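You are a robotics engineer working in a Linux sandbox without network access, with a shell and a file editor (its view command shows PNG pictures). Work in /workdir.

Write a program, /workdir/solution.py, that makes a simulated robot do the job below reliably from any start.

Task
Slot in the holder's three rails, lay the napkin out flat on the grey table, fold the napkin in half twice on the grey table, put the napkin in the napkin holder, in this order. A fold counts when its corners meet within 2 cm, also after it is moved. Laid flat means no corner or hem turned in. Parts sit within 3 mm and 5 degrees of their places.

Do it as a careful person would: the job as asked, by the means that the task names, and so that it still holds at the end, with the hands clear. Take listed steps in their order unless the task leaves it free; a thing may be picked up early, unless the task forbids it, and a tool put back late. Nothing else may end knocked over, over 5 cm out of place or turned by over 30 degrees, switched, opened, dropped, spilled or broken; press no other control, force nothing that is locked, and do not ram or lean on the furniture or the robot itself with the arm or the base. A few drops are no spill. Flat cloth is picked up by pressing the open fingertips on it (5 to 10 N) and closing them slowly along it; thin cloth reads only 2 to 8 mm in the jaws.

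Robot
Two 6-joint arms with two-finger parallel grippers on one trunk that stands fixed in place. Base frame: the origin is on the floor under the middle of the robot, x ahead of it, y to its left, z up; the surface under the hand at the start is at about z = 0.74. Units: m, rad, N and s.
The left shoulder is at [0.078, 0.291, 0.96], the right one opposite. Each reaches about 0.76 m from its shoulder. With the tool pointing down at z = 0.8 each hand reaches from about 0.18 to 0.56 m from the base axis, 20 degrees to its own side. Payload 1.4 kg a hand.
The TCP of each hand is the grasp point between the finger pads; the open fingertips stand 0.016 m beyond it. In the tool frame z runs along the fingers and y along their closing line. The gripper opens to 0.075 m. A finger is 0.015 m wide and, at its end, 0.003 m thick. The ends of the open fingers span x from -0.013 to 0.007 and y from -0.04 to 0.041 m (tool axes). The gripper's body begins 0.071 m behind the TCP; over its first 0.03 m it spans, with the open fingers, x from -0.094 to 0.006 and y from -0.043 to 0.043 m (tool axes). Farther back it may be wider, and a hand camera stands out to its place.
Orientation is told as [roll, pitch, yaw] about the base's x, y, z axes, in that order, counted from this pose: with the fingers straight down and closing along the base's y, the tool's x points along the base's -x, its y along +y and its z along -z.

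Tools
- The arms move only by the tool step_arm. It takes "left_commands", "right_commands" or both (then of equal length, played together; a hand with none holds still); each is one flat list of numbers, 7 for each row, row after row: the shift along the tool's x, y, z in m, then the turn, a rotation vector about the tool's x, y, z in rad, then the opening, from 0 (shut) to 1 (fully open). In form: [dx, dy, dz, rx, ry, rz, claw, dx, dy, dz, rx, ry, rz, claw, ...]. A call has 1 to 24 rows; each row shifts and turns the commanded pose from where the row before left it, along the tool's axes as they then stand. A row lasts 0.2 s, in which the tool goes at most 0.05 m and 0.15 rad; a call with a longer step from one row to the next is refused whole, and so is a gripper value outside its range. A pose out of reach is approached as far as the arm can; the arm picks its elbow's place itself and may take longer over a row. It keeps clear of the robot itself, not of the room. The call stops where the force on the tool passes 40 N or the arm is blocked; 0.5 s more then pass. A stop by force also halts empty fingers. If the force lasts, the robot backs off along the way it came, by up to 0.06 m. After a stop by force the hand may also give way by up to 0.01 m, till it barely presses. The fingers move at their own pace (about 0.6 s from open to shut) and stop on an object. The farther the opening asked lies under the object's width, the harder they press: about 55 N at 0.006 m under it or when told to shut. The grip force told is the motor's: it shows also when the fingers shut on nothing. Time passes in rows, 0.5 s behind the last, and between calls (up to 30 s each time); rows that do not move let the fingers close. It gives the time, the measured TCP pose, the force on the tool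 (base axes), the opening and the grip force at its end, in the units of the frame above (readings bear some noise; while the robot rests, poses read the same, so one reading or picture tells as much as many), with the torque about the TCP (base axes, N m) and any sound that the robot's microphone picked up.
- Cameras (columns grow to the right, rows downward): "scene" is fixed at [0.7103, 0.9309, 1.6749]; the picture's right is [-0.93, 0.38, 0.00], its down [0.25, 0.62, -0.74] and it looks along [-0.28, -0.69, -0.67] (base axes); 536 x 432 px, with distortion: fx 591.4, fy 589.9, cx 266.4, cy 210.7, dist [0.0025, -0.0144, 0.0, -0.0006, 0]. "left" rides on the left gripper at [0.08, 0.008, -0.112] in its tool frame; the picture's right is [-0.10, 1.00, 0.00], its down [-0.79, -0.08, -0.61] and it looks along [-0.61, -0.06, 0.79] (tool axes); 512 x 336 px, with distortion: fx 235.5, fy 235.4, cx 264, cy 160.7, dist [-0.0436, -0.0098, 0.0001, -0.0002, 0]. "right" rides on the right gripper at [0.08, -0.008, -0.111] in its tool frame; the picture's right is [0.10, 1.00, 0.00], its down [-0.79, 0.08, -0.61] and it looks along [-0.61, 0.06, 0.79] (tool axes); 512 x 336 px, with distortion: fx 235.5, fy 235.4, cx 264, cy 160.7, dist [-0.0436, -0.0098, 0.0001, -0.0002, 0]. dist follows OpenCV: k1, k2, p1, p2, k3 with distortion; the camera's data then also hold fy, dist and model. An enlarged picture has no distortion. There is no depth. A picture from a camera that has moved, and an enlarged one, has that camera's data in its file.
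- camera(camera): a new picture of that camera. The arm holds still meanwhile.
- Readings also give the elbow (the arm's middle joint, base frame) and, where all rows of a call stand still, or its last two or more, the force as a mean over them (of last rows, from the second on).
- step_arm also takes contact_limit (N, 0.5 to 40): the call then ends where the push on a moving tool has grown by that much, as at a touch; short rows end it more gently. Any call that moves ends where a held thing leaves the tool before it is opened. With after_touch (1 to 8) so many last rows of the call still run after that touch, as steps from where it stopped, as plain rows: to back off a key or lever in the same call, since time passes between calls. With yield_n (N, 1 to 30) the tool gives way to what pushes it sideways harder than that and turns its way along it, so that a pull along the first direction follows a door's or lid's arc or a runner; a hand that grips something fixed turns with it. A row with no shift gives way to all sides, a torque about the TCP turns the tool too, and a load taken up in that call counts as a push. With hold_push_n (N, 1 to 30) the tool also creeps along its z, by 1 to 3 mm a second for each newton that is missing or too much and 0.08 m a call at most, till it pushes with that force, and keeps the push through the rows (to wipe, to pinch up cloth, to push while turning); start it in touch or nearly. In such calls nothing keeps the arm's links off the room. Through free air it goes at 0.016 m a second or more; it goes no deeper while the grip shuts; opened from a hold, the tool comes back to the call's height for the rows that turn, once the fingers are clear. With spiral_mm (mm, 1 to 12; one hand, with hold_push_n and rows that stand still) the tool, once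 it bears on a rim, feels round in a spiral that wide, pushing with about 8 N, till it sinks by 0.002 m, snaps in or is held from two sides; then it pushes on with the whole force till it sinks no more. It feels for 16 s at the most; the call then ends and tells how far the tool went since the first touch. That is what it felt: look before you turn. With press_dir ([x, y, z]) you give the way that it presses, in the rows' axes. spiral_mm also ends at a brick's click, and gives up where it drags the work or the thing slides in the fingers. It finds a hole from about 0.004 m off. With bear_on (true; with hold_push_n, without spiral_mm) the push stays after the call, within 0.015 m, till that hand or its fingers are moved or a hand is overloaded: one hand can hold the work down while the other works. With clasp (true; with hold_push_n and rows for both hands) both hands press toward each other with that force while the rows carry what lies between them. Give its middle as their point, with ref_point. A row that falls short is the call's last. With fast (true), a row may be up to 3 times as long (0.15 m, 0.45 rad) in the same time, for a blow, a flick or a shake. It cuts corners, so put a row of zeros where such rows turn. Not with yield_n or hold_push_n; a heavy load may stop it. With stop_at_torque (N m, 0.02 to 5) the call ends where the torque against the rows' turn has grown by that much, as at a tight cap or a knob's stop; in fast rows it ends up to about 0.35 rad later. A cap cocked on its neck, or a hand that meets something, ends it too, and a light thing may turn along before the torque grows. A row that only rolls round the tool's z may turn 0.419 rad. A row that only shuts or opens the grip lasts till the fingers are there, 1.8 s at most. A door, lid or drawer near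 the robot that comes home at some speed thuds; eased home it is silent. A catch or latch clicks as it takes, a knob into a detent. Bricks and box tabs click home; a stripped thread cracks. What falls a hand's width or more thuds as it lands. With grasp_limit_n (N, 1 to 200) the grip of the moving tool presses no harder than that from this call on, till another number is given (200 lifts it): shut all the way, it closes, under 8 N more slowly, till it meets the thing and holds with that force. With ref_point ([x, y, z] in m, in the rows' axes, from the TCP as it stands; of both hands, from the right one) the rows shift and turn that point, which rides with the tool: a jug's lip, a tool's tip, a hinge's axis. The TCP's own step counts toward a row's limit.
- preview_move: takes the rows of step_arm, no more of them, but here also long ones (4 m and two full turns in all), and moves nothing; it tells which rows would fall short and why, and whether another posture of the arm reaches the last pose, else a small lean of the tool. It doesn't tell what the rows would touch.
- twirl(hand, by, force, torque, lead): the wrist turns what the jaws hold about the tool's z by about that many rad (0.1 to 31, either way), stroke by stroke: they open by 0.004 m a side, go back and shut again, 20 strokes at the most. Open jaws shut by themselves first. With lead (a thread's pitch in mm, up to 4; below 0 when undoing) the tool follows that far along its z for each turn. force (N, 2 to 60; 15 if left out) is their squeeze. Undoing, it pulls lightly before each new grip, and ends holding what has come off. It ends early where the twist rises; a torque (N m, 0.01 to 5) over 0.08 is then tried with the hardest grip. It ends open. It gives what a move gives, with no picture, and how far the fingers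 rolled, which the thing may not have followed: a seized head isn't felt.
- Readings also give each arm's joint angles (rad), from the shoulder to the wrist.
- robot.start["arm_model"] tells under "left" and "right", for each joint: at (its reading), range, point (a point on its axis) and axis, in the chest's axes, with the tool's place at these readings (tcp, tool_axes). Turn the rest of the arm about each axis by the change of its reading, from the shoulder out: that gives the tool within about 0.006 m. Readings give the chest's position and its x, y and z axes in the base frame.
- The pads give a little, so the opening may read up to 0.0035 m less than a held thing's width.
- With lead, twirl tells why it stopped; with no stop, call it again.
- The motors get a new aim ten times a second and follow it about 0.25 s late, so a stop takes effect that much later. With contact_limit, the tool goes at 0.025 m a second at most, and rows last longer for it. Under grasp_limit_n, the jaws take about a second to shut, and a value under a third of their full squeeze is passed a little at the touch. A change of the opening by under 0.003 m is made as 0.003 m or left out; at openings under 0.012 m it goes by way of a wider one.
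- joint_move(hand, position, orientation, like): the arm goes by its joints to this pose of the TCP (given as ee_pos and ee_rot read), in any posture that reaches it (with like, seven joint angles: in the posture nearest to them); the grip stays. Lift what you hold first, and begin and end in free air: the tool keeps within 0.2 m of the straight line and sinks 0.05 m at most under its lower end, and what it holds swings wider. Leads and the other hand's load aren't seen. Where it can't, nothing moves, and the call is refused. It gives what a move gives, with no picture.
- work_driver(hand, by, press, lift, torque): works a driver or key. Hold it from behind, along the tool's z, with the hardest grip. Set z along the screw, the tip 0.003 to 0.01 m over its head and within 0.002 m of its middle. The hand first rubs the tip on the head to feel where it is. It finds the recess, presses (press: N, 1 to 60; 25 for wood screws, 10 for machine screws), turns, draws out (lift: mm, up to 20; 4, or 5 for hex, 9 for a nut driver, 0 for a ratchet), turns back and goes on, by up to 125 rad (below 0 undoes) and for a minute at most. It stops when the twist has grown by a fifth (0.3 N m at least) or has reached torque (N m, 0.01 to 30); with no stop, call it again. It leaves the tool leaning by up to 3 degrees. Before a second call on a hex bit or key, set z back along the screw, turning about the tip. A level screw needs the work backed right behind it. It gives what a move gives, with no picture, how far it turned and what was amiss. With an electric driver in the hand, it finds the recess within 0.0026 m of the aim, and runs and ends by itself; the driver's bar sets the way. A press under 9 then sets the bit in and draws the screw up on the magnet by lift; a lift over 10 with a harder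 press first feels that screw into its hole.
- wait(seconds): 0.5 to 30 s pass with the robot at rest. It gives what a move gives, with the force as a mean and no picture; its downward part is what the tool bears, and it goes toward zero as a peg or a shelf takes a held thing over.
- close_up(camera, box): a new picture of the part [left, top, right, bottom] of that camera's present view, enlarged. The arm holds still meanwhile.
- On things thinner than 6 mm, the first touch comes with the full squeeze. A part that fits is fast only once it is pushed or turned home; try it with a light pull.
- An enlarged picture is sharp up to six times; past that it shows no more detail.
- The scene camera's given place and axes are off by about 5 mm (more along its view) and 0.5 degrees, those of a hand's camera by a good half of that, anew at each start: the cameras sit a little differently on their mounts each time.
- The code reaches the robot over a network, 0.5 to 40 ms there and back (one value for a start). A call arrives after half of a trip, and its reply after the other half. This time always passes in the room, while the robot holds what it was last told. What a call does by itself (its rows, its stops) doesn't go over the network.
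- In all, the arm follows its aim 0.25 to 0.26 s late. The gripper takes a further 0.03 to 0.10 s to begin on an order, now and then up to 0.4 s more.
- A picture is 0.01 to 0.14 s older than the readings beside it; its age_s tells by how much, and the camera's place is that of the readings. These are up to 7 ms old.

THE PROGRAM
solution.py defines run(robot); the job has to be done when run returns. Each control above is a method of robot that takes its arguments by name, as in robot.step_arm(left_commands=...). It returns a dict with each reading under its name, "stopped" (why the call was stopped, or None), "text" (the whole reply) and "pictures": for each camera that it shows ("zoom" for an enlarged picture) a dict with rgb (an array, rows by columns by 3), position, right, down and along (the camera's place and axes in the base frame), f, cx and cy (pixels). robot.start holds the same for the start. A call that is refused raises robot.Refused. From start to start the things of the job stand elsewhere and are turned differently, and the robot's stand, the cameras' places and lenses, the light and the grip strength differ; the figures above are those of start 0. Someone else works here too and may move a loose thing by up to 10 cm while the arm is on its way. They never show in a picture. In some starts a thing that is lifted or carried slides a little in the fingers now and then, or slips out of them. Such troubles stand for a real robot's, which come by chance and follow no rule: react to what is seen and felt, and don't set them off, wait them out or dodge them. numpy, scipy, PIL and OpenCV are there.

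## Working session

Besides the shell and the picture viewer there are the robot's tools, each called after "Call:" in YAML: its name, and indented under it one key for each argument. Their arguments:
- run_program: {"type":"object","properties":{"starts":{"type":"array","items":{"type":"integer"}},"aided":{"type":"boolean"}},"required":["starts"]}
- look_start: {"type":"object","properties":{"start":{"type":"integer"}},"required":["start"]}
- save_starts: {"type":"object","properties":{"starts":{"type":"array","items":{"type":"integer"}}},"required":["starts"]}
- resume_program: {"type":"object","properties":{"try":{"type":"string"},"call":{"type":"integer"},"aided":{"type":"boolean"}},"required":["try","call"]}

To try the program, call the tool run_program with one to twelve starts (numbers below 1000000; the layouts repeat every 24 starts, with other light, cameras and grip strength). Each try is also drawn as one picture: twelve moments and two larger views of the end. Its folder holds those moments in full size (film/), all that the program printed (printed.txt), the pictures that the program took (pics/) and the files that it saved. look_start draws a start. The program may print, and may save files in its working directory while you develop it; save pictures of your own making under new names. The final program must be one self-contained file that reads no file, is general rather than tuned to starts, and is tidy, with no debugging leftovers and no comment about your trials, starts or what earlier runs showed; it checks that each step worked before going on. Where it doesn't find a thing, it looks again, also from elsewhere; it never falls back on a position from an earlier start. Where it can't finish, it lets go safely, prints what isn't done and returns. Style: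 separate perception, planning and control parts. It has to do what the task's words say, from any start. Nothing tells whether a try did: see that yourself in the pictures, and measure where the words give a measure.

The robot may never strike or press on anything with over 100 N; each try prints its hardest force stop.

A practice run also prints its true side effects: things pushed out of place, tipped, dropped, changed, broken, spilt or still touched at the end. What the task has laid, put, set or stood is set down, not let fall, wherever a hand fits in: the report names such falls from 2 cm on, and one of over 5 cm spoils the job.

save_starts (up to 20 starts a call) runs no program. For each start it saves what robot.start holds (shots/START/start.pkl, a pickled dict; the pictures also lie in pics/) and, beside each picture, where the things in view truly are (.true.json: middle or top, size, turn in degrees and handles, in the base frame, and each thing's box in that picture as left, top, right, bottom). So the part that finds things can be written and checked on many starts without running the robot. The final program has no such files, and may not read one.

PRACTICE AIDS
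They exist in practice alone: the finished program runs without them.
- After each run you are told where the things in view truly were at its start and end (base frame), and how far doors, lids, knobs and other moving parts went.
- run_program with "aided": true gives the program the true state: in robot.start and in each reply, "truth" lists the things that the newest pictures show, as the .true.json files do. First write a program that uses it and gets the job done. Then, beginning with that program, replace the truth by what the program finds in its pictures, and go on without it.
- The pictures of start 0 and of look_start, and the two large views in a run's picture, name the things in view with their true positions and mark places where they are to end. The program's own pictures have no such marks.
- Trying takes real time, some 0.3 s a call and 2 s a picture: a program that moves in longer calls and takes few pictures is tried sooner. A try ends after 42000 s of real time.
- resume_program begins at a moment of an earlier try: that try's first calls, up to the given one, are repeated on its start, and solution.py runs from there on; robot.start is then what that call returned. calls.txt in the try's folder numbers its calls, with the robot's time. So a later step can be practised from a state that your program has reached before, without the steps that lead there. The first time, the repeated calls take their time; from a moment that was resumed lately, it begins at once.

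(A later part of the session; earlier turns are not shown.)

Call:
run_program:
  starts: [154,160,163,147,164]
  aided: true

```text
start 154: the program ran to its end; ended at 802 s after 548 calls; force stops 0; side effects: none; picture: runs/113_start154/film.png
truly, at the start (base frame, m): rhinestone rail middle [0.191, 0.121, 0.752], turned -86.0 degrees; rhinestone rail middle [0.231, 0.157, 0.752], turned -89.0 degrees; rhinestone rail middle [0.271, 0.047, 0.752], turned -91.0 degrees; napkin middle [0.432, -0.236, 0.757], its own corners [[0.458, -0.188, 0.741], [0.526, -0.21, 0.751], [0.45, -0.307, 0.751], [0.31, -0.251, 0.741]], 33% lying open; grey table top [0.495, -0.12, 0.74], turned -90.0 degrees; napkin holder top [0.44, 0.155, 0.748], turned -90.0 degrees; napkin holder middle [0.44, 0.155, 0.766], turned -90.0 degrees; little drawer middle [0.399, 0.365, 0.755], turned -90.0 degrees; little drawer middle [0.244, 0.405, 0.755], turned -90.0 degrees
truly, at the end (base frame, m): rhinestone rail middle [0.191, 0.121, 0.752], turned -86.0 degrees; rhinestone rail middle [0.224, 0.158, 0.752], turned -94.0 degrees; rhinestone rail middle [0.235, 0.052, 0.746], turned -117.0 degrees; napkin middle [0.429, -0.184, 0.742], its own corners [[0.334, -0.396, 0.744], [0.228, -0.076, 0.741], [0.523, 0.022, 0.741], [0.626, -0.291, 0.741]], 95% lying open; grey table top [0.495, -0.12, 0.74], turned -90.0 degrees; napkin holder top [0.44, 0.155, 0.748], turned -90.0 degrees; little drawer middle [0.244, 0.405, 0.755], turned -90.0 degrees; little drawer middle [0.399, 0.365, 0.755], turned -90.0 degrees; red tape gun middle [0.349, -0.626, 0.769], turned 10.0 degrees; napkin holder middle [0.44, 0.155, 0.766], turned -90.0 degrees; chest leaflet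 middle [0.644, 0.53, 0.873], turned -90.0 degrees
truly, parts that move: brown carton left wall turns from 90 (shut) to 0 (open) degrees: 2 at the start, 2 to 2 on the way, 2 at the end; brown carton left bottom flap turns from 90 (shut) to 0 (open) degrees: 0 at the start, 0 to 0 on the way, 0 at the end

start 160: the program ran to its end; ended at 413 s after 333 calls; force stops 0; side effects: none; picture: runs/113_start160/film.png
truly, at the start (base frame, m): rhinestone rail middle [0.233, 0.21, 0.752], turned -84.0 degrees; rhinestone rail middle [0.288, 0.223, 0.752], turned -90.0 degrees; rhinestone rail middle [0.325, 0.177, 0.752], turned -93.0 degrees; napkin middle [0.432, -0.159, 0.753], its own corners [[0.449, -0.101, 0.741], [0.521, -0.107, 0.751], [0.525, -0.273, 0.741], [0.31, -0.131, 0.741]], 36% lying open; grey table top [0.545, -0.07, 0.74], turned -90.0 degrees; napkin holder top [0.49, 0.205, 0.748], turned -90.0 degrees; napkin holder middle [0.49, 0.205, 0.766], turned -90.0 degrees; little drawer middle [0.449, 0.415, 0.755], turned -90.0 degrees; little drawer middle [0.294, 0.455, 0.755], turned -90.0 degrees
truly, at the end (base frame, m): rhinestone rail middle [0.233, 0.21, 0.752], turned -84.0 degrees; rhinestone rail middle [0.285, 0.223, 0.752], turned -93.0 degrees; rhinestone rail middle [0.31, 0.175, 0.752], turned -107.0 degrees; napkin middle [0.41, -0.141, 0.741], its own corners [[0.243, 0.025, 0.741], [0.256, -0.312, 0.741], [0.572, -0.308, 0.741], [0.567, 0.027, 0.741]], 98% lying open; grey table top [0.545, -0.07, 0.74], turned -90.0 degrees; napkin holder top [0.49, 0.205, 0.748], turned -90.0 degrees; little drawer middle [0.294, 0.455, 0.755], turned -90.0 degrees; little drawer middle [0.449, 0.415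, 0.755], turned -90.0 degrees; red tape gun middle [0.399, -0.576, 0.769], turned 10.0 degrees; chest top middle [0.455, 0.558, 0.755], turned -90.0 degrees; napkin holder middle [0.49, 0.205, 0.766], turned -90.0 degrees; brown carton left bottom flap middle [0.308, -0.765, 0.748], turned to 0.0 degrees (shut 90.0, open 0.0); brown carton left wall middle [0.395, -0.765, 0.748], turned to 2.0 degrees (shut 90.0, open 0.0); brown carton front bottom flap middle [0.304, -0.79, 0.742], turned to 0.0 degrees (shut 90.0, open 0.0); brown carton middle [0.395, -0.79, 0.742], turned -90.0 degrees
truly, parts that move: brown carton left bottom flap turns from 90 (shut) to 0 (open) degrees: 0 at the start, 0 to 0 on the way, 0 at the end; brown carton left wall turns from 90 (shut) to 0 (open) degrees: 2 at the start, 2 to 2 on the way, 2 at the end; brown carton front bottom flap turns from 90 (shut) to 0 (open) degrees: 0 at the start, 0 to 0 on the way, 0 at the end

start 163: the program ran to its end; ended at 561 s after 424 calls; force stops 0; side effects: none; picture: runs/113_start163/film.png
truly, at the start (base frame, m): rhinestone rail middle [0.218, 0.221, 0.752], turned -90.0 degrees; rhinestone rail middle [0.263, 0.183, 0.752], turned -82.0 degrees; rhinestone rail middle [0.334, 0.199, 0.752], turned -92.0 degrees; napkin middle [0.451, -0.138, 0.757], its own corners [[0.485, -0.12, 0.741], [0.543, -0.17, 0.75], [0.474, -0.262, 0.741], [0.365, -0.045, 0.741]], 33% lying open; grey table top [0.545, -0.07, 0.74], turned -90.0 degrees; napkin holder top [0.49, 0.205, 0.748], turned -90.0 degrees; napkin holder middle [0.49, 0.205, 0.766], turned -90.0 degrees; little drawer middle [0.449, 0.415, 0.755], turned -90.0 degrees; little drawer middle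 [0.294, 0.455, 0.755], turned -90.0 degrees
truly, at the end (base frame, m): rhinestone rail middle [0.218, 0.221, 0.752], turned -90.0 degrees; rhinestone rail middle [0.263, 0.183, 0.752], turned -82.0 degrees; rhinestone rail middle [0.334, 0.199, 0.752], turned -92.0 degrees; napkin middle [0.405, -0.149, 0.742], its own corners [[0.254, 0.028, 0.741], [0.236, -0.304, 0.741], [0.545, -0.331, 0.741], [0.578, 0.0, 0.741]], 95% lying open; grey table top [0.545, -0.07, 0.74], turned -90.0 degrees; napkin holder top [0.49, 0.205, 0.748], turned -90.0 degrees; little drawer middle [0.294, 0.455, 0.755], turned -90.0 degrees; little drawer middle [0.294, 0.58, 0.755], turned -90.0 degrees; little drawer middle [0.449, 0.415, 0.755], turned -90.0 degrees; red tape gun middle [0.399, -0.576, 0.769], turned 10.0 degrees; chest top middle [0.455, 0.558, 0.755], turned -90.0 degrees; napkin holder middle [0.49, 0.205, 0.766], turned -90.0 degrees; brown carton left bottom flap middle [0.308, -0.765, 0.748], turned to 0.0 degrees (shut 90.0, open 0.0); brown carton left wall middle [0.395, -0.765, 0.748], turned to 2.0 degrees (shut 90.0, open 0.0); brown carton front bottom flap middle [0.304, -0.79, 0.742], turned to 0.0 degrees (shut 90.0, open 0.0); brown carton middle [0.395, -0.79, 0.742], turned -90.0 degrees
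truly, parts that move: brown carton left bottom flap turns from 90 (shut) to 0 (open) degrees: 0 at the start, 0 to 0 on the way, 0 at the end; brown carton left wall turns from 90 (shut) to 0 (open) degrees: 2 at the start, 2 to 2 on the way, 2 at the end; brown carton left top flap turns from 90 (shut) to 0 (open) degrees: 0 at the start, 0 to 0 on the way, 0 at the end; brown carton front bottom flap turns from 90 (shut) to 0 (open) degrees: 0 at the start, 0 to 0 on the way, 0 at the end

start 147: the program ran to its end; ended at 365 s after 305 calls; force stops 0; side effects: none; picture: runs/113_start147/film.png
truly, at the start (base frame, m): rhinestone rail middle [0.255, 0.262, 0.752], turned -94.0 degrees; rhinestone rail middle [0.207, 0.322, 0.752], turned 90.0 degrees; rhinestone rail middle [0.297, 0.345, 0.752], turned 89.0 degrees; napkin middle [0.425, -0.049, 0.754], its own corners [[0.468, -0.017, 0.741], [0.518, -0.084, 0.741], [0.451, -0.183, 0.741], [0.314, 0.034, 0.741]], 36% lying open; grey table top [0.545, 0.03, 0.74], turned -90.0 degrees; napkin holder top [0.49, 0.305, 0.748], turned -90.0 degrees; napkin holder middle [0.49, 0.305, 0.766], turned -90.0 degrees; little drawer middle [0.449, 0.515, 0.755], turned -90.0 degrees; little drawer middle [0.294, 0.555, 0.755], turned -90.0 degrees; chest top middle [0.455, 0.658, 0.755], turned -90.0 degrees; little drawer middle [0.294, 0.68, 0.755], turned -90.0 degrees
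truly, at the end (base frame, m): rhinestone rail middle [0.255, 0.262, 0.752], turned -94.0 degrees; rhinestone rail middle [0.207, 0.322, 0.752], turned 90.0 degrees; rhinestone rail middle [0.297, 0.345, 0.752], turned 89.0 degrees; napkin middle [0.423, -0.133, 0.741], its own corners [[0.578, 0.04, 0.741], [0.594, -0.29, 0.741], [0.27, -0.308, 0.741], [0.251, 0.026, 0.741]], 98% lying open; grey table top [0.545, 0.03, 0.74], turned -90.0 degrees; napkin holder top [0.49, 0.305, 0.748], turned -90.0 degrees; red tape gun middle [0.399, -0.476, 0.769], turned 10.0 degrees; little drawer middle [0.294, 0.555, 0.755], turned -90.0 degrees; little drawer middle [0.449, 0.515, 0.755], turned -90.0 degrees; napkin holder middle [0.49, 0.305, 0.766], turned -90.0 degrees; brown carton left bottom flap middle [0.308, -0.665, 0.748], turned to 0.0 degrees (shut 90.0, open 0.0); brown carton left wall middle [0.395, -0.665, 0.748], turned to 2.0 degrees (shut 90.0, open 0.0); brown carton front bottom flap middle [0.304, -0.69, 0.742], turned to 0.0 degrees (shut 90.0, open 0.0); brown carton middle [0.395, -0.69, 0.742], turned -90.0 degrees; brown carton left top flap middle [0.483, -0.665, 0.748], turned to 0.0 degrees (shut 90.0, open 0.0); brown carton front top flap middle [0.487, -0.69, 0.742], turned to 0.0 degrees (shut 90.0, open 0.0)
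truly, parts that move: brown carton left bottom flap turns from 90 (shut) to 0 (open) degrees: 0 at the start, 0 to 0 on the way, 0 at the end; brown carton left wall turns from 90 (shut) to 0 (open) degrees: 2 at the start, 2 to 2 on the way, 2 at the end; brown carton front bottom flap turns from 90 (shut) to 0 (open) degrees: 0 at the start, 0 to 0 on the way, 0 at the end; brown carton left top flap turns from 90 (shut) to 0 (open) degrees: 0 at the start, 0 to 0 on the way, 0 at the end; brown carton front top flap turns from 90 (shut) to 0 (open) degrees: 0 at the start, 0 to 0 on the way, 0 at the end

start 164: the program ran to its end; ended at 459 s after 356 calls; force stops 0; side effects: none; picture: runs/113_start164/film.png
truly, at the start (base frame, m): rhinestone rail middle [0.284, 0.218, 0.752], turned -99.0 degrees; rhinestone rail middle [0.335, 0.21, 0.752], turned -90.0 degrees; rhinestone rail middle [0.379, 0.223, 0.752], turned -84.0 degrees; napkin middle [0.494, -0.183, 0.758], its own corners [[0.523, -0.132, 0.741], [0.594, -0.175, 0.741], [0.49, -0.309, 0.741], [0.362, -0.108, 0.741]], 35% lying open; grey table top [0.595, -0.07, 0.74], turned -90.0 degrees; napkin holder top [0.54, 0.205, 0.748], turned -90.0 degrees; little drawer middle [0.344, 0.455, 0.755], turned -90.0 degrees; little drawer middle [0.344, 0.58, 0.755], turned -90.0 degrees; little drawer middle [0.499, 0.415, 0.755], turned -90.0 degrees; chest top middle [0.505, 0.558, 0.755], turned -90.0 degrees; chest base middle [0.495, 0.73, 0.812], turned -90.0 degrees; pearl cap middle [0.305, 0.83, 0.753], turned -90.0 degrees
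truly, at the end (base frame, m): rhinestone rail middle [0.284, 0.218, 0.752], turned -99.0 degrees; rhinestone rail middle [0.335, 0.21, 0.752], turned -90.0 degrees; rhinestone rail middle [0.379, 0.223, 0.752], turned -84.0 degrees; napkin middle [0.437, -0.115, 0.741], its own corners [[0.594, -0.29, 0.741], [0.262, -0.272, 0.741], [0.284, 0.059, 0.75], [0.609, 0.04, 0.741]], 99% lying open; grey table top [0.595, -0.07, 0.74], turned -90.0 degrees; napkin holder top [0.54, 0.205, 0.748], turned -90.0 degrees; little drawer middle [0.344, 0.455, 0.755], turned -90.0 degrees; little drawer middle [0.344, 0.58, 0.755], turned -90.0 degrees; red tape gun middle [0.449, -0.576, 0.769], turned 10.0 degrees; little drawer middle [0.499, 0.415, 0.755], turned -90.0 degrees; chest top middle [0.505, 0.558, 0.755], turned -90.0 degrees; napkin holder middle [0.54, 0.205, 0.766], turned -90.0 degrees; brown carton left bottom flap middle [0.358, -0.765, 0.748], turned to 0.0 degrees (shut 90.0, open 0.0); chest base middle [0.495, 0.73, 0.812], turned -90.0 degrees; brown carton left wall middle [0.445, -0.765, 0.748], turned to 2.0 degrees (shut 90.0, open 0.0); brown carton front bottom flap middle [0.354, -0.79, 0.742], turned to 0.0 degrees (shut 90.0, open 0.0)
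truly, parts that move: brown carton left wall turns from 90 (shut) to 0 (open) degrees: 2 at the start, 2 to 2 on the way, 2 at the end; brown carton left bottom flap turns from 90 (shut) to 0 (open) degrees: 0 at the start, 0 to 0 on the way, 0 at the end; brown carton front bottom flap turns from 90 (shut) to 0 (open) degrees: 0 at the start, 0 to 0 on the way, 0 at the end; brown carton left top flap turns from 90 (shut) to 0 (open) degrees: 0 at the start, 0 to 0 on the way, 0 at the end
```

```bash
cd /workdir; for d in runs/113*; do echo == $d; grep -h "^EXP\|ERROR\|watchdog" $d/log.txt | cut -c5-; done
```

```text
== runs/113_start147
off right [-14.  -5.   0.] [ 0.4275 -0.3005  0.741 ]
r tilt +0.00 dx 0 lean 0.3 F 8 read -0.1>-0.9 slip -0 move -4 z 0 -> [ 6. -4.]
r tilt -0.02 dx 0 lean 0.3 F 8 read -1.1>-1.0 slip -0 move +0 z -1 -> [ 9. -9.]
r tilt +0.02 dx 0 lean 0.3 F 8 read +1.2>+0.7 slip -4 move -3 z 0 -> [ 4. -3.]
r tilt -0.04 dx 0 lean 0.3 F 8 read -2.2>-1.3 slip -2 move +4 z -1 -> [ 5. -3.]
r tilt +0.04 dx 0 lean 0.3 F 8 read +1.9>+1.6 slip -3 move -3 z 1 -> [ 5. -2.]
r tilt -0.06 dx 0 lean 0.3 F 8 read -3.6>-3.0 slip +0 move +2 z 1 -> [ 5. -4.]
r tilt +0.00 dx 0 lean 0.3 F 14 read -0.3>-1.0 slip -1 move -4 z -1 -> [  5. -10.]
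r tilt -0.03 dx 0 lean 0.3 F 14 read -1.6>-1.2 slip +1 move +2 z -2 -> [11. -2.]
r tilt +0.03 dx 0 lean 0.3 F 14 read +1.4>+0.5 slip -4 move -6 z -1 -> [ 2. -3.]
r tilt +0.00 dx 0 lean 0.0 F 8 read +0.1>-0.6 slip -1 move -4 z -4 -> [ 5. -5.]
r tilt -0.03 dx 0 lean 0.0 F 8 read -1.6>-1.1 slip -0 move +2 z -4 -> [11. -5.]
r tilt +0.03 dx 0 lean 0.0 F 8 read +1.6>+1.1 slip -3 move -3 z -3 -> [7. 0.]
r tilt -0.01 dx -5 lean 0.3 F 8 read -0.9>-1.0 slip -1 move -1 z -1 -> [  9. -10.]
r tilt -0.01 dx 5 lean 0.3 F 8 read -1.1>-1.0 slip -2 move -1 z -1 -> [10. -9.]
off left [-6. -5.  0.] [0.409  0.0225 0.741 ]
l tilt +0.00 dx 0 lean 0.3 F 8 read -0.1>+0.0 slip -2 move +1 z 2 -> [ 10. -11.]
l tilt -0.02 dx 0 lean 0.3 F 8 read -0.9>-0.4 slip -3 move +2 z 2 -> [ 9. -7.]
l tilt +0.02 dx 0 lean 0.3 F 8 read +0.9>+0.5 slip -1 move -1 z 2 -> [ 5. -5.]
l tilt -0.04 dx 0 lean 0.3 F 8 read -2.2>-1.4 slip -2 move +4 z 2 -> [ 5. -5.]
l tilt +0.04 dx 0 lean 0.3 F 8 read +1.7>+1.5 slip -4 move -1 z 2 -> [ 4. -2.]
l tilt -0.06 dx 0 lean 0.3 F 8 read -3.3>-2.4 slip -2 move +4 z 3 -> [ 6. -5.]
== runs/113_start154
off right [ 0. -0.  0.] [ 0.48   -0.341   0.7425]
r tilt +0.00 dx 0 lean 0.3 F 8 read -0.1>-0.8 slip -2 move -3 z 1 -> [ 7. -0.]
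r tilt -0.02 dx 0 lean 0.3 F 8 read -1.1>-1.2 slip -1 move -0 z 0 -> [ 5. -8.]
r tilt +0.02 dx 0 lean 0.3 F 8 read +1.0>+0.3 slip -3 move -4 z 1 -> [3. 1.]
r tilt -0.04 dx 0 lean 0.3 F 8 read -1.9>-1.2 slip +3 move +2 z 1 -> [8. 0.]
r tilt +0.04 dx 0 lean 0.3 F 8 read +2.0>+1.5 slip -3 move -2 z 2 -> [3. 0.]
r tilt -0.06 dx 0 lean 0.3 F 8 read -3.3>-2.5 slip +4 move +2 z 1 -> [1. 1.]
r tilt +0.00 dx 0 lean 0.3 F 14 read -0.0>-1.1 slip -4 move -5 z 0 -> [ 3. -5.]
r tilt -0.03 dx 0 lean 0.3 F 14 read -1.3>-1.1 slip +1 move +1 z 0 -> [ 9. -2.]
r tilt +0.03 dx 0 lean 0.3 F 14 read +1.7>+0.8 slip -4 move -4 z 0 -> [1. 0.]
r tilt +0.00 dx 0 lean 0.0 F 8 read -0.2>-0.3 slip -3 move -0 z -2 -> [ 7. -5.]
r tilt -0.03 dx 0 lean 0.0 F 8 read -1.7>-0.9 slip -2 move +3 z -2 -> [11. -1.]
r tilt +0.03 dx 0 lean 0.0 F 8 read +1.7>+1.4 slip -1 move -2 z -1 -> [5. 0.]
r tilt -0.01 dx -5 lean 0.3 F 8 read -0.7>-1.1 slip -3 move -2 z 0 -> [ 6. -7.]
r tilt -0.01 dx 5 lean 0.3 F 8 read -0.8>-1.1 slip -3 move -1 z 0 -> [ 5. -8.]
off left [-4.  0.  0.] [ 0.379 -0.037  0.741]
l tilt +0.00 dx 0 lean 0.3 F 8 read +0.1>+0.3 slip -3 move +2 z 2 -> [ 11. -10.]
l tilt -0.02 dx 0 lean 0.3 F 8 read -0.6>-0.1 slip -2 move +3 z 2 -> [ 8. -3.]
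l tilt +0.02 dx 0 lean 0.3 F 8 read +0.6>+0.4 slip -2 move -0 z 3 -> [ 4. -8.]
l tilt -0.04 dx 0 lean 0.3 F 8 read -1.5>-0.8 slip -2 move +3 z 3 -> [ 5. -2.]
l tilt +0.04 dx 0 lean 0.3 F 8 read +2.0>+1.8 slip -1 move -0 z 3 -> [ 3. -1.]
l tilt -0.06 dx 0 lean 0.3 F 8 read -2.9>-2.0 slip -2 move +4 z 3 -> [ 4. -3.]
== runs/113_start160
off right [-8. -4.  0.] [ 0.423 -0.301  0.741]
r tilt +0.00 dx 0 lean 0.3 F 8 read -0.2>-1.0 slip -2 move -4 z 1 -> [6. 0.]
r tilt -0.02 dx 0 lean 0.3 F 8 read -1.0>-1.1 slip -3 move -1 z 2 -> [  8. -10.]
r tilt +0.02 dx 0 lean 0.3 F 8 read +1.0>+0.8 slip -2 move -3 z 2 -> [ 5. -0.]
r tilt -0.04 dx 0 lean 0.3 F 8 read -1.9>-1.4 slip +1 move +3 z 1 -> [ 8. -3.]
r tilt +0.04 dx 0 lean 0.3 F 8 read +2.2>+1.8 slip -4 move -4 z 2 -> [ 6. -2.]
r tilt -0.06 dx 0 lean 0.3 F 8 read -3.3>-2.2 slip -0 move +4 z 2 -> [ 3. -3.]
r tilt +0.00 dx 0 lean 0.3 F 14 read -0.1>-1.1 slip -3 move -7 z 1 -> [ 2. -2.]
r tilt -0.03 dx 0 lean 0.3 F 14 read -1.3>-1.1 slip +1 move +1 z 1 -> [10. -3.]
r tilt +0.03 dx 0 lean 0.3 F 14 read +1.9>+1.1 slip -4 move -4 z 1 -> [ 3. -2.]
r tilt +0.00 dx 0 lean 0.0 F 8 read +0.5>-0.2 slip -2 move -4 z -2 -> [ 5. -0.]
r tilt -0.03 dx 0 lean 0.0 F 8 read -1.5>-1.2 slip +0 move +1 z -2 -> [12. -4.]
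r tilt +0.03 dx 0 lean 0.0 F 8 read +1.9>+1.5 slip -3 move -3 z -1 -> [6. 1.]
r tilt -0.01 dx -5 lean 0.3 F 8 read -0.9>-1.2 slip -4 move -2 z 1 -> [ 6. -9.]
r tilt -0.01 dx 5 lean 0.3 F 8 read -0.8>-1.2 slip -3 move -2 z 1 -> [  7. -10.]
off left [-1. -5.  0.] [0.4025 0.019  0.741 ]
l tilt +0.00 dx 0 lean 0.3 F 8 read -0.1>+0.1 slip -2 move +1 z 3 -> [  8. -12.]
l tilt -0.02 dx 0 lean 0.3 F 8 read -1.0>-0.4 slip -0 move +2 z 2 -> [ 7. -1.]
l tilt +0.02 dx 0 lean 0.3 F 8 read +0.8>+0.5 slip -1 move -2 z 3 -> [2. 1.]
l tilt -0.04 dx 0 lean 0.3 F 8 read -1.8>-0.8 slip -1 move +4 z 3 -> [0. 0.]
l tilt +0.04 dx 0 lean 0.3 F 8 read +2.2>+2.0 slip -2 move -2 z 4 -> [2. 0.]
l tilt -0.06 dx 0 lean 0.3 F 8 read -3.1>-2.2 slip +1 move +4 z 4 -> [ 2. -2.]
== runs/113_start163
off right [4. 1. 0.] [ 0.3925 -0.315   0.741 ]
r tilt +0.00 dx 0 lean 0.3 F 8 read +0.1>-0.5 slip -7 move -4 z 0 -> [5. 0.]
r tilt -0.02 dx 0 lean 0.3 F 8 read -0.9>-1.1 slip -4 move -3 z -0 -> [  5. -10.]
r tilt +0.02 dx 0 lean 0.3 F 8 read +1.5>+0.9 slip -6 move -3 z 1 -> [ 4. -7.]
r tilt -0.04 dx 0 lean 0.3 F 8 read -1.6>-1.4 slip -7 move +1 z 0 -> [ 9. -8.]
r tilt +0.04 dx 0 lean 0.3 F 8 read +2.6>+2.2 slip -7 move -3 z 1 -> [ 4. -1.]
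r tilt -0.06 dx 0 lean 0.3 F 8 read -2.7>-2.0 slip -3 move +3 z 1 -> [ 1. -4.]
r tilt +0.00 dx 0 lean 0.3 F 14 read +0.4>-0.8 slip -7 move -6 z 0 -> [ 1. -4.]
r tilt -0.03 dx 0 lean 0.3 F 14 read -1.4>-1.4 slip -5 move -1 z -1 -> [  6. -10.]
r tilt +0.03 dx 0 lean 0.3 F 14 read +2.0>+1.0 slip -8 move -6 z 0 -> [ 2. -1.]
r tilt +0.00 dx 0 lean 0.0 F 8 read +0.4>-0.3 slip -8 move -4 z -4 -> [ 5. -1.]
r tilt -0.03 dx 0 lean 0.0 F 8 read -1.2>-1.3 slip -3 move -1 z -4 -> [ 7. -6.]
r tilt +0.03 dx 0 lean 0.0 F 8 read +1.8>+1.2 slip -6 move -4 z -3 -> [5. 0.]
r tilt -0.01 dx -5 lean 0.3 F 8 read -0.4>-1.2 slip -6 move -4 z 0 -> [ 6. -7.]
r tilt -0.01 dx 5 lean 0.3 F 8 read -0.4>-1.2 slip -6 move -4 z 0 -> [ 5. -8.]
off left [ 2. -4.  0.] [0.413  0.0065 0.741 ]
l tilt +0.00 dx 0 lean 0.3 F 8 read +0.2>+0.6 slip -1 move +2 z 2 -> [11. -7.]
l tilt -0.02 dx 0 lean 0.3 F 8 read -1.1>-0.3 slip -1 move +3 z 2 -> [ 7. -3.]
l tilt +0.02 dx 0 lean 0.3 F 8 read +0.8>+0.4 slip -5 move -2 z 2 -> [ 5. -6.]
l tilt -0.04 dx 0 lean 0.3 F 8 read -2.1>-1.2 slip +1 move +4 z 2 -> [ 6. -1.]
l tilt +0.04 dx 0 lean 0.3 F 8 read +2.0>+1.5 slip -3 move -2 z 3 -> [ 7. -3.]
l tilt -0.06 dx 0 lean 0.3 F 8 read -3.2>-2.5 slip -1 move +3 z 3 -> [ 1. -3.]
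== runs/113_start164
off right [-7. -4.  0.] [ 0.428  -0.2785  0.741 ]
r tilt +0.00 dx 0 lean 0.3 F 8 read +0.3>-0.4 slip -1 move -4 z 2 -> [ 9. -1.]
r tilt -0.02 dx 0 lean 0.3 F 8 read -0.9>-0.6 slip -3 move +1 z 2 -> [10. -9.]
r tilt +0.02 dx 0 lean 0.3 F 8 read +1.4>+0.7 slip -2 move -4 z 3 -> [ 3. -5.]
r tilt -0.04 dx 0 lean 0.3 F 8 read -2.1>-1.1 slip -2 move +4 z 2 -> [ 4. -1.]
r tilt +0.04 dx 0 lean 0.3 F 8 read +2.6>+1.9 slip -1 move -4 z 3 -> [ 4. -1.]
r tilt -0.06 dx 0 lean 0.3 F 8 read -3.1>-2.0 slip -1 move +4 z 3 -> [ 5. -2.]
r tilt +0.00 dx 0 lean 0.3 F 14 read +0.2>-0.6 slip -3 move -4 z 1 -> [  4. -11.]
r tilt -0.03 dx 0 lean 0.3 F 14 read -1.1>-0.7 slip -1 move +1 z 2 -> [11. -6.]
r tilt +0.03 dx 0 lean 0.3 F 14 read +1.9>+1.0 slip -4 move -5 z 2 -> [  2. -10.]
r tilt +0.00 dx 0 lean 0.0 F 8 read -0.1>-0.4 slip -5 move -2 z -1 -> [  6. -11.]
r tilt -0.03 dx 0 lean 0.0 F 8 read -1.3>-0.6 slip -1 move +3 z -1 -> [10. -2.]
r tilt +0.03 dx 0 lean 0.0 F 8 read +1.4>+0.8 slip -5 move -3 z -1 -> [ 5. -7.]
r tilt -0.01 dx -5 lean 0.3 F 8 read -0.7>-0.5 slip -1 move +1 z 1 -> [ 9. -8.]
r tilt -0.01 dx 5 lean 0.3 F 8 read -0.7>-0.6 slip -1 move -0 z 2 -> [10. -7.]
off left [-1. -5.  0.] [0.436  0.0415 0.7455]
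l tilt +0.00 dx 0 lean 0.3 F 8 read -0.1>+0.1 slip -2 move +1 z 2 -> [10. -9.]
l tilt -0.02 dx 0 lean 0.3 F 8 read -1.0>-0.2 slip +1 move +3 z 2 -> [ 8. -3.]
l tilt +0.02 dx 0 lean 0.3 F 8 read +0.8>+0.7 slip -2 move -1 z 2 -> [ 5. -2.]
l tilt -0.04 dx 0 lean 0.3 F 8 read -2.1>-1.4 slip +1 move +3 z 3 -> [ 5. -2.]
l tilt +0.04 dx 0 lean 0.3 F 8 read +1.8>+1.3 slip -3 move -2 z 3 -> [ 6. -2.]
l tilt -0.06 dx 0 lean 0.3 F 8 read -3.4>-2.8 slip -1 move +3 z 4 -> [ 2. -5.]
```

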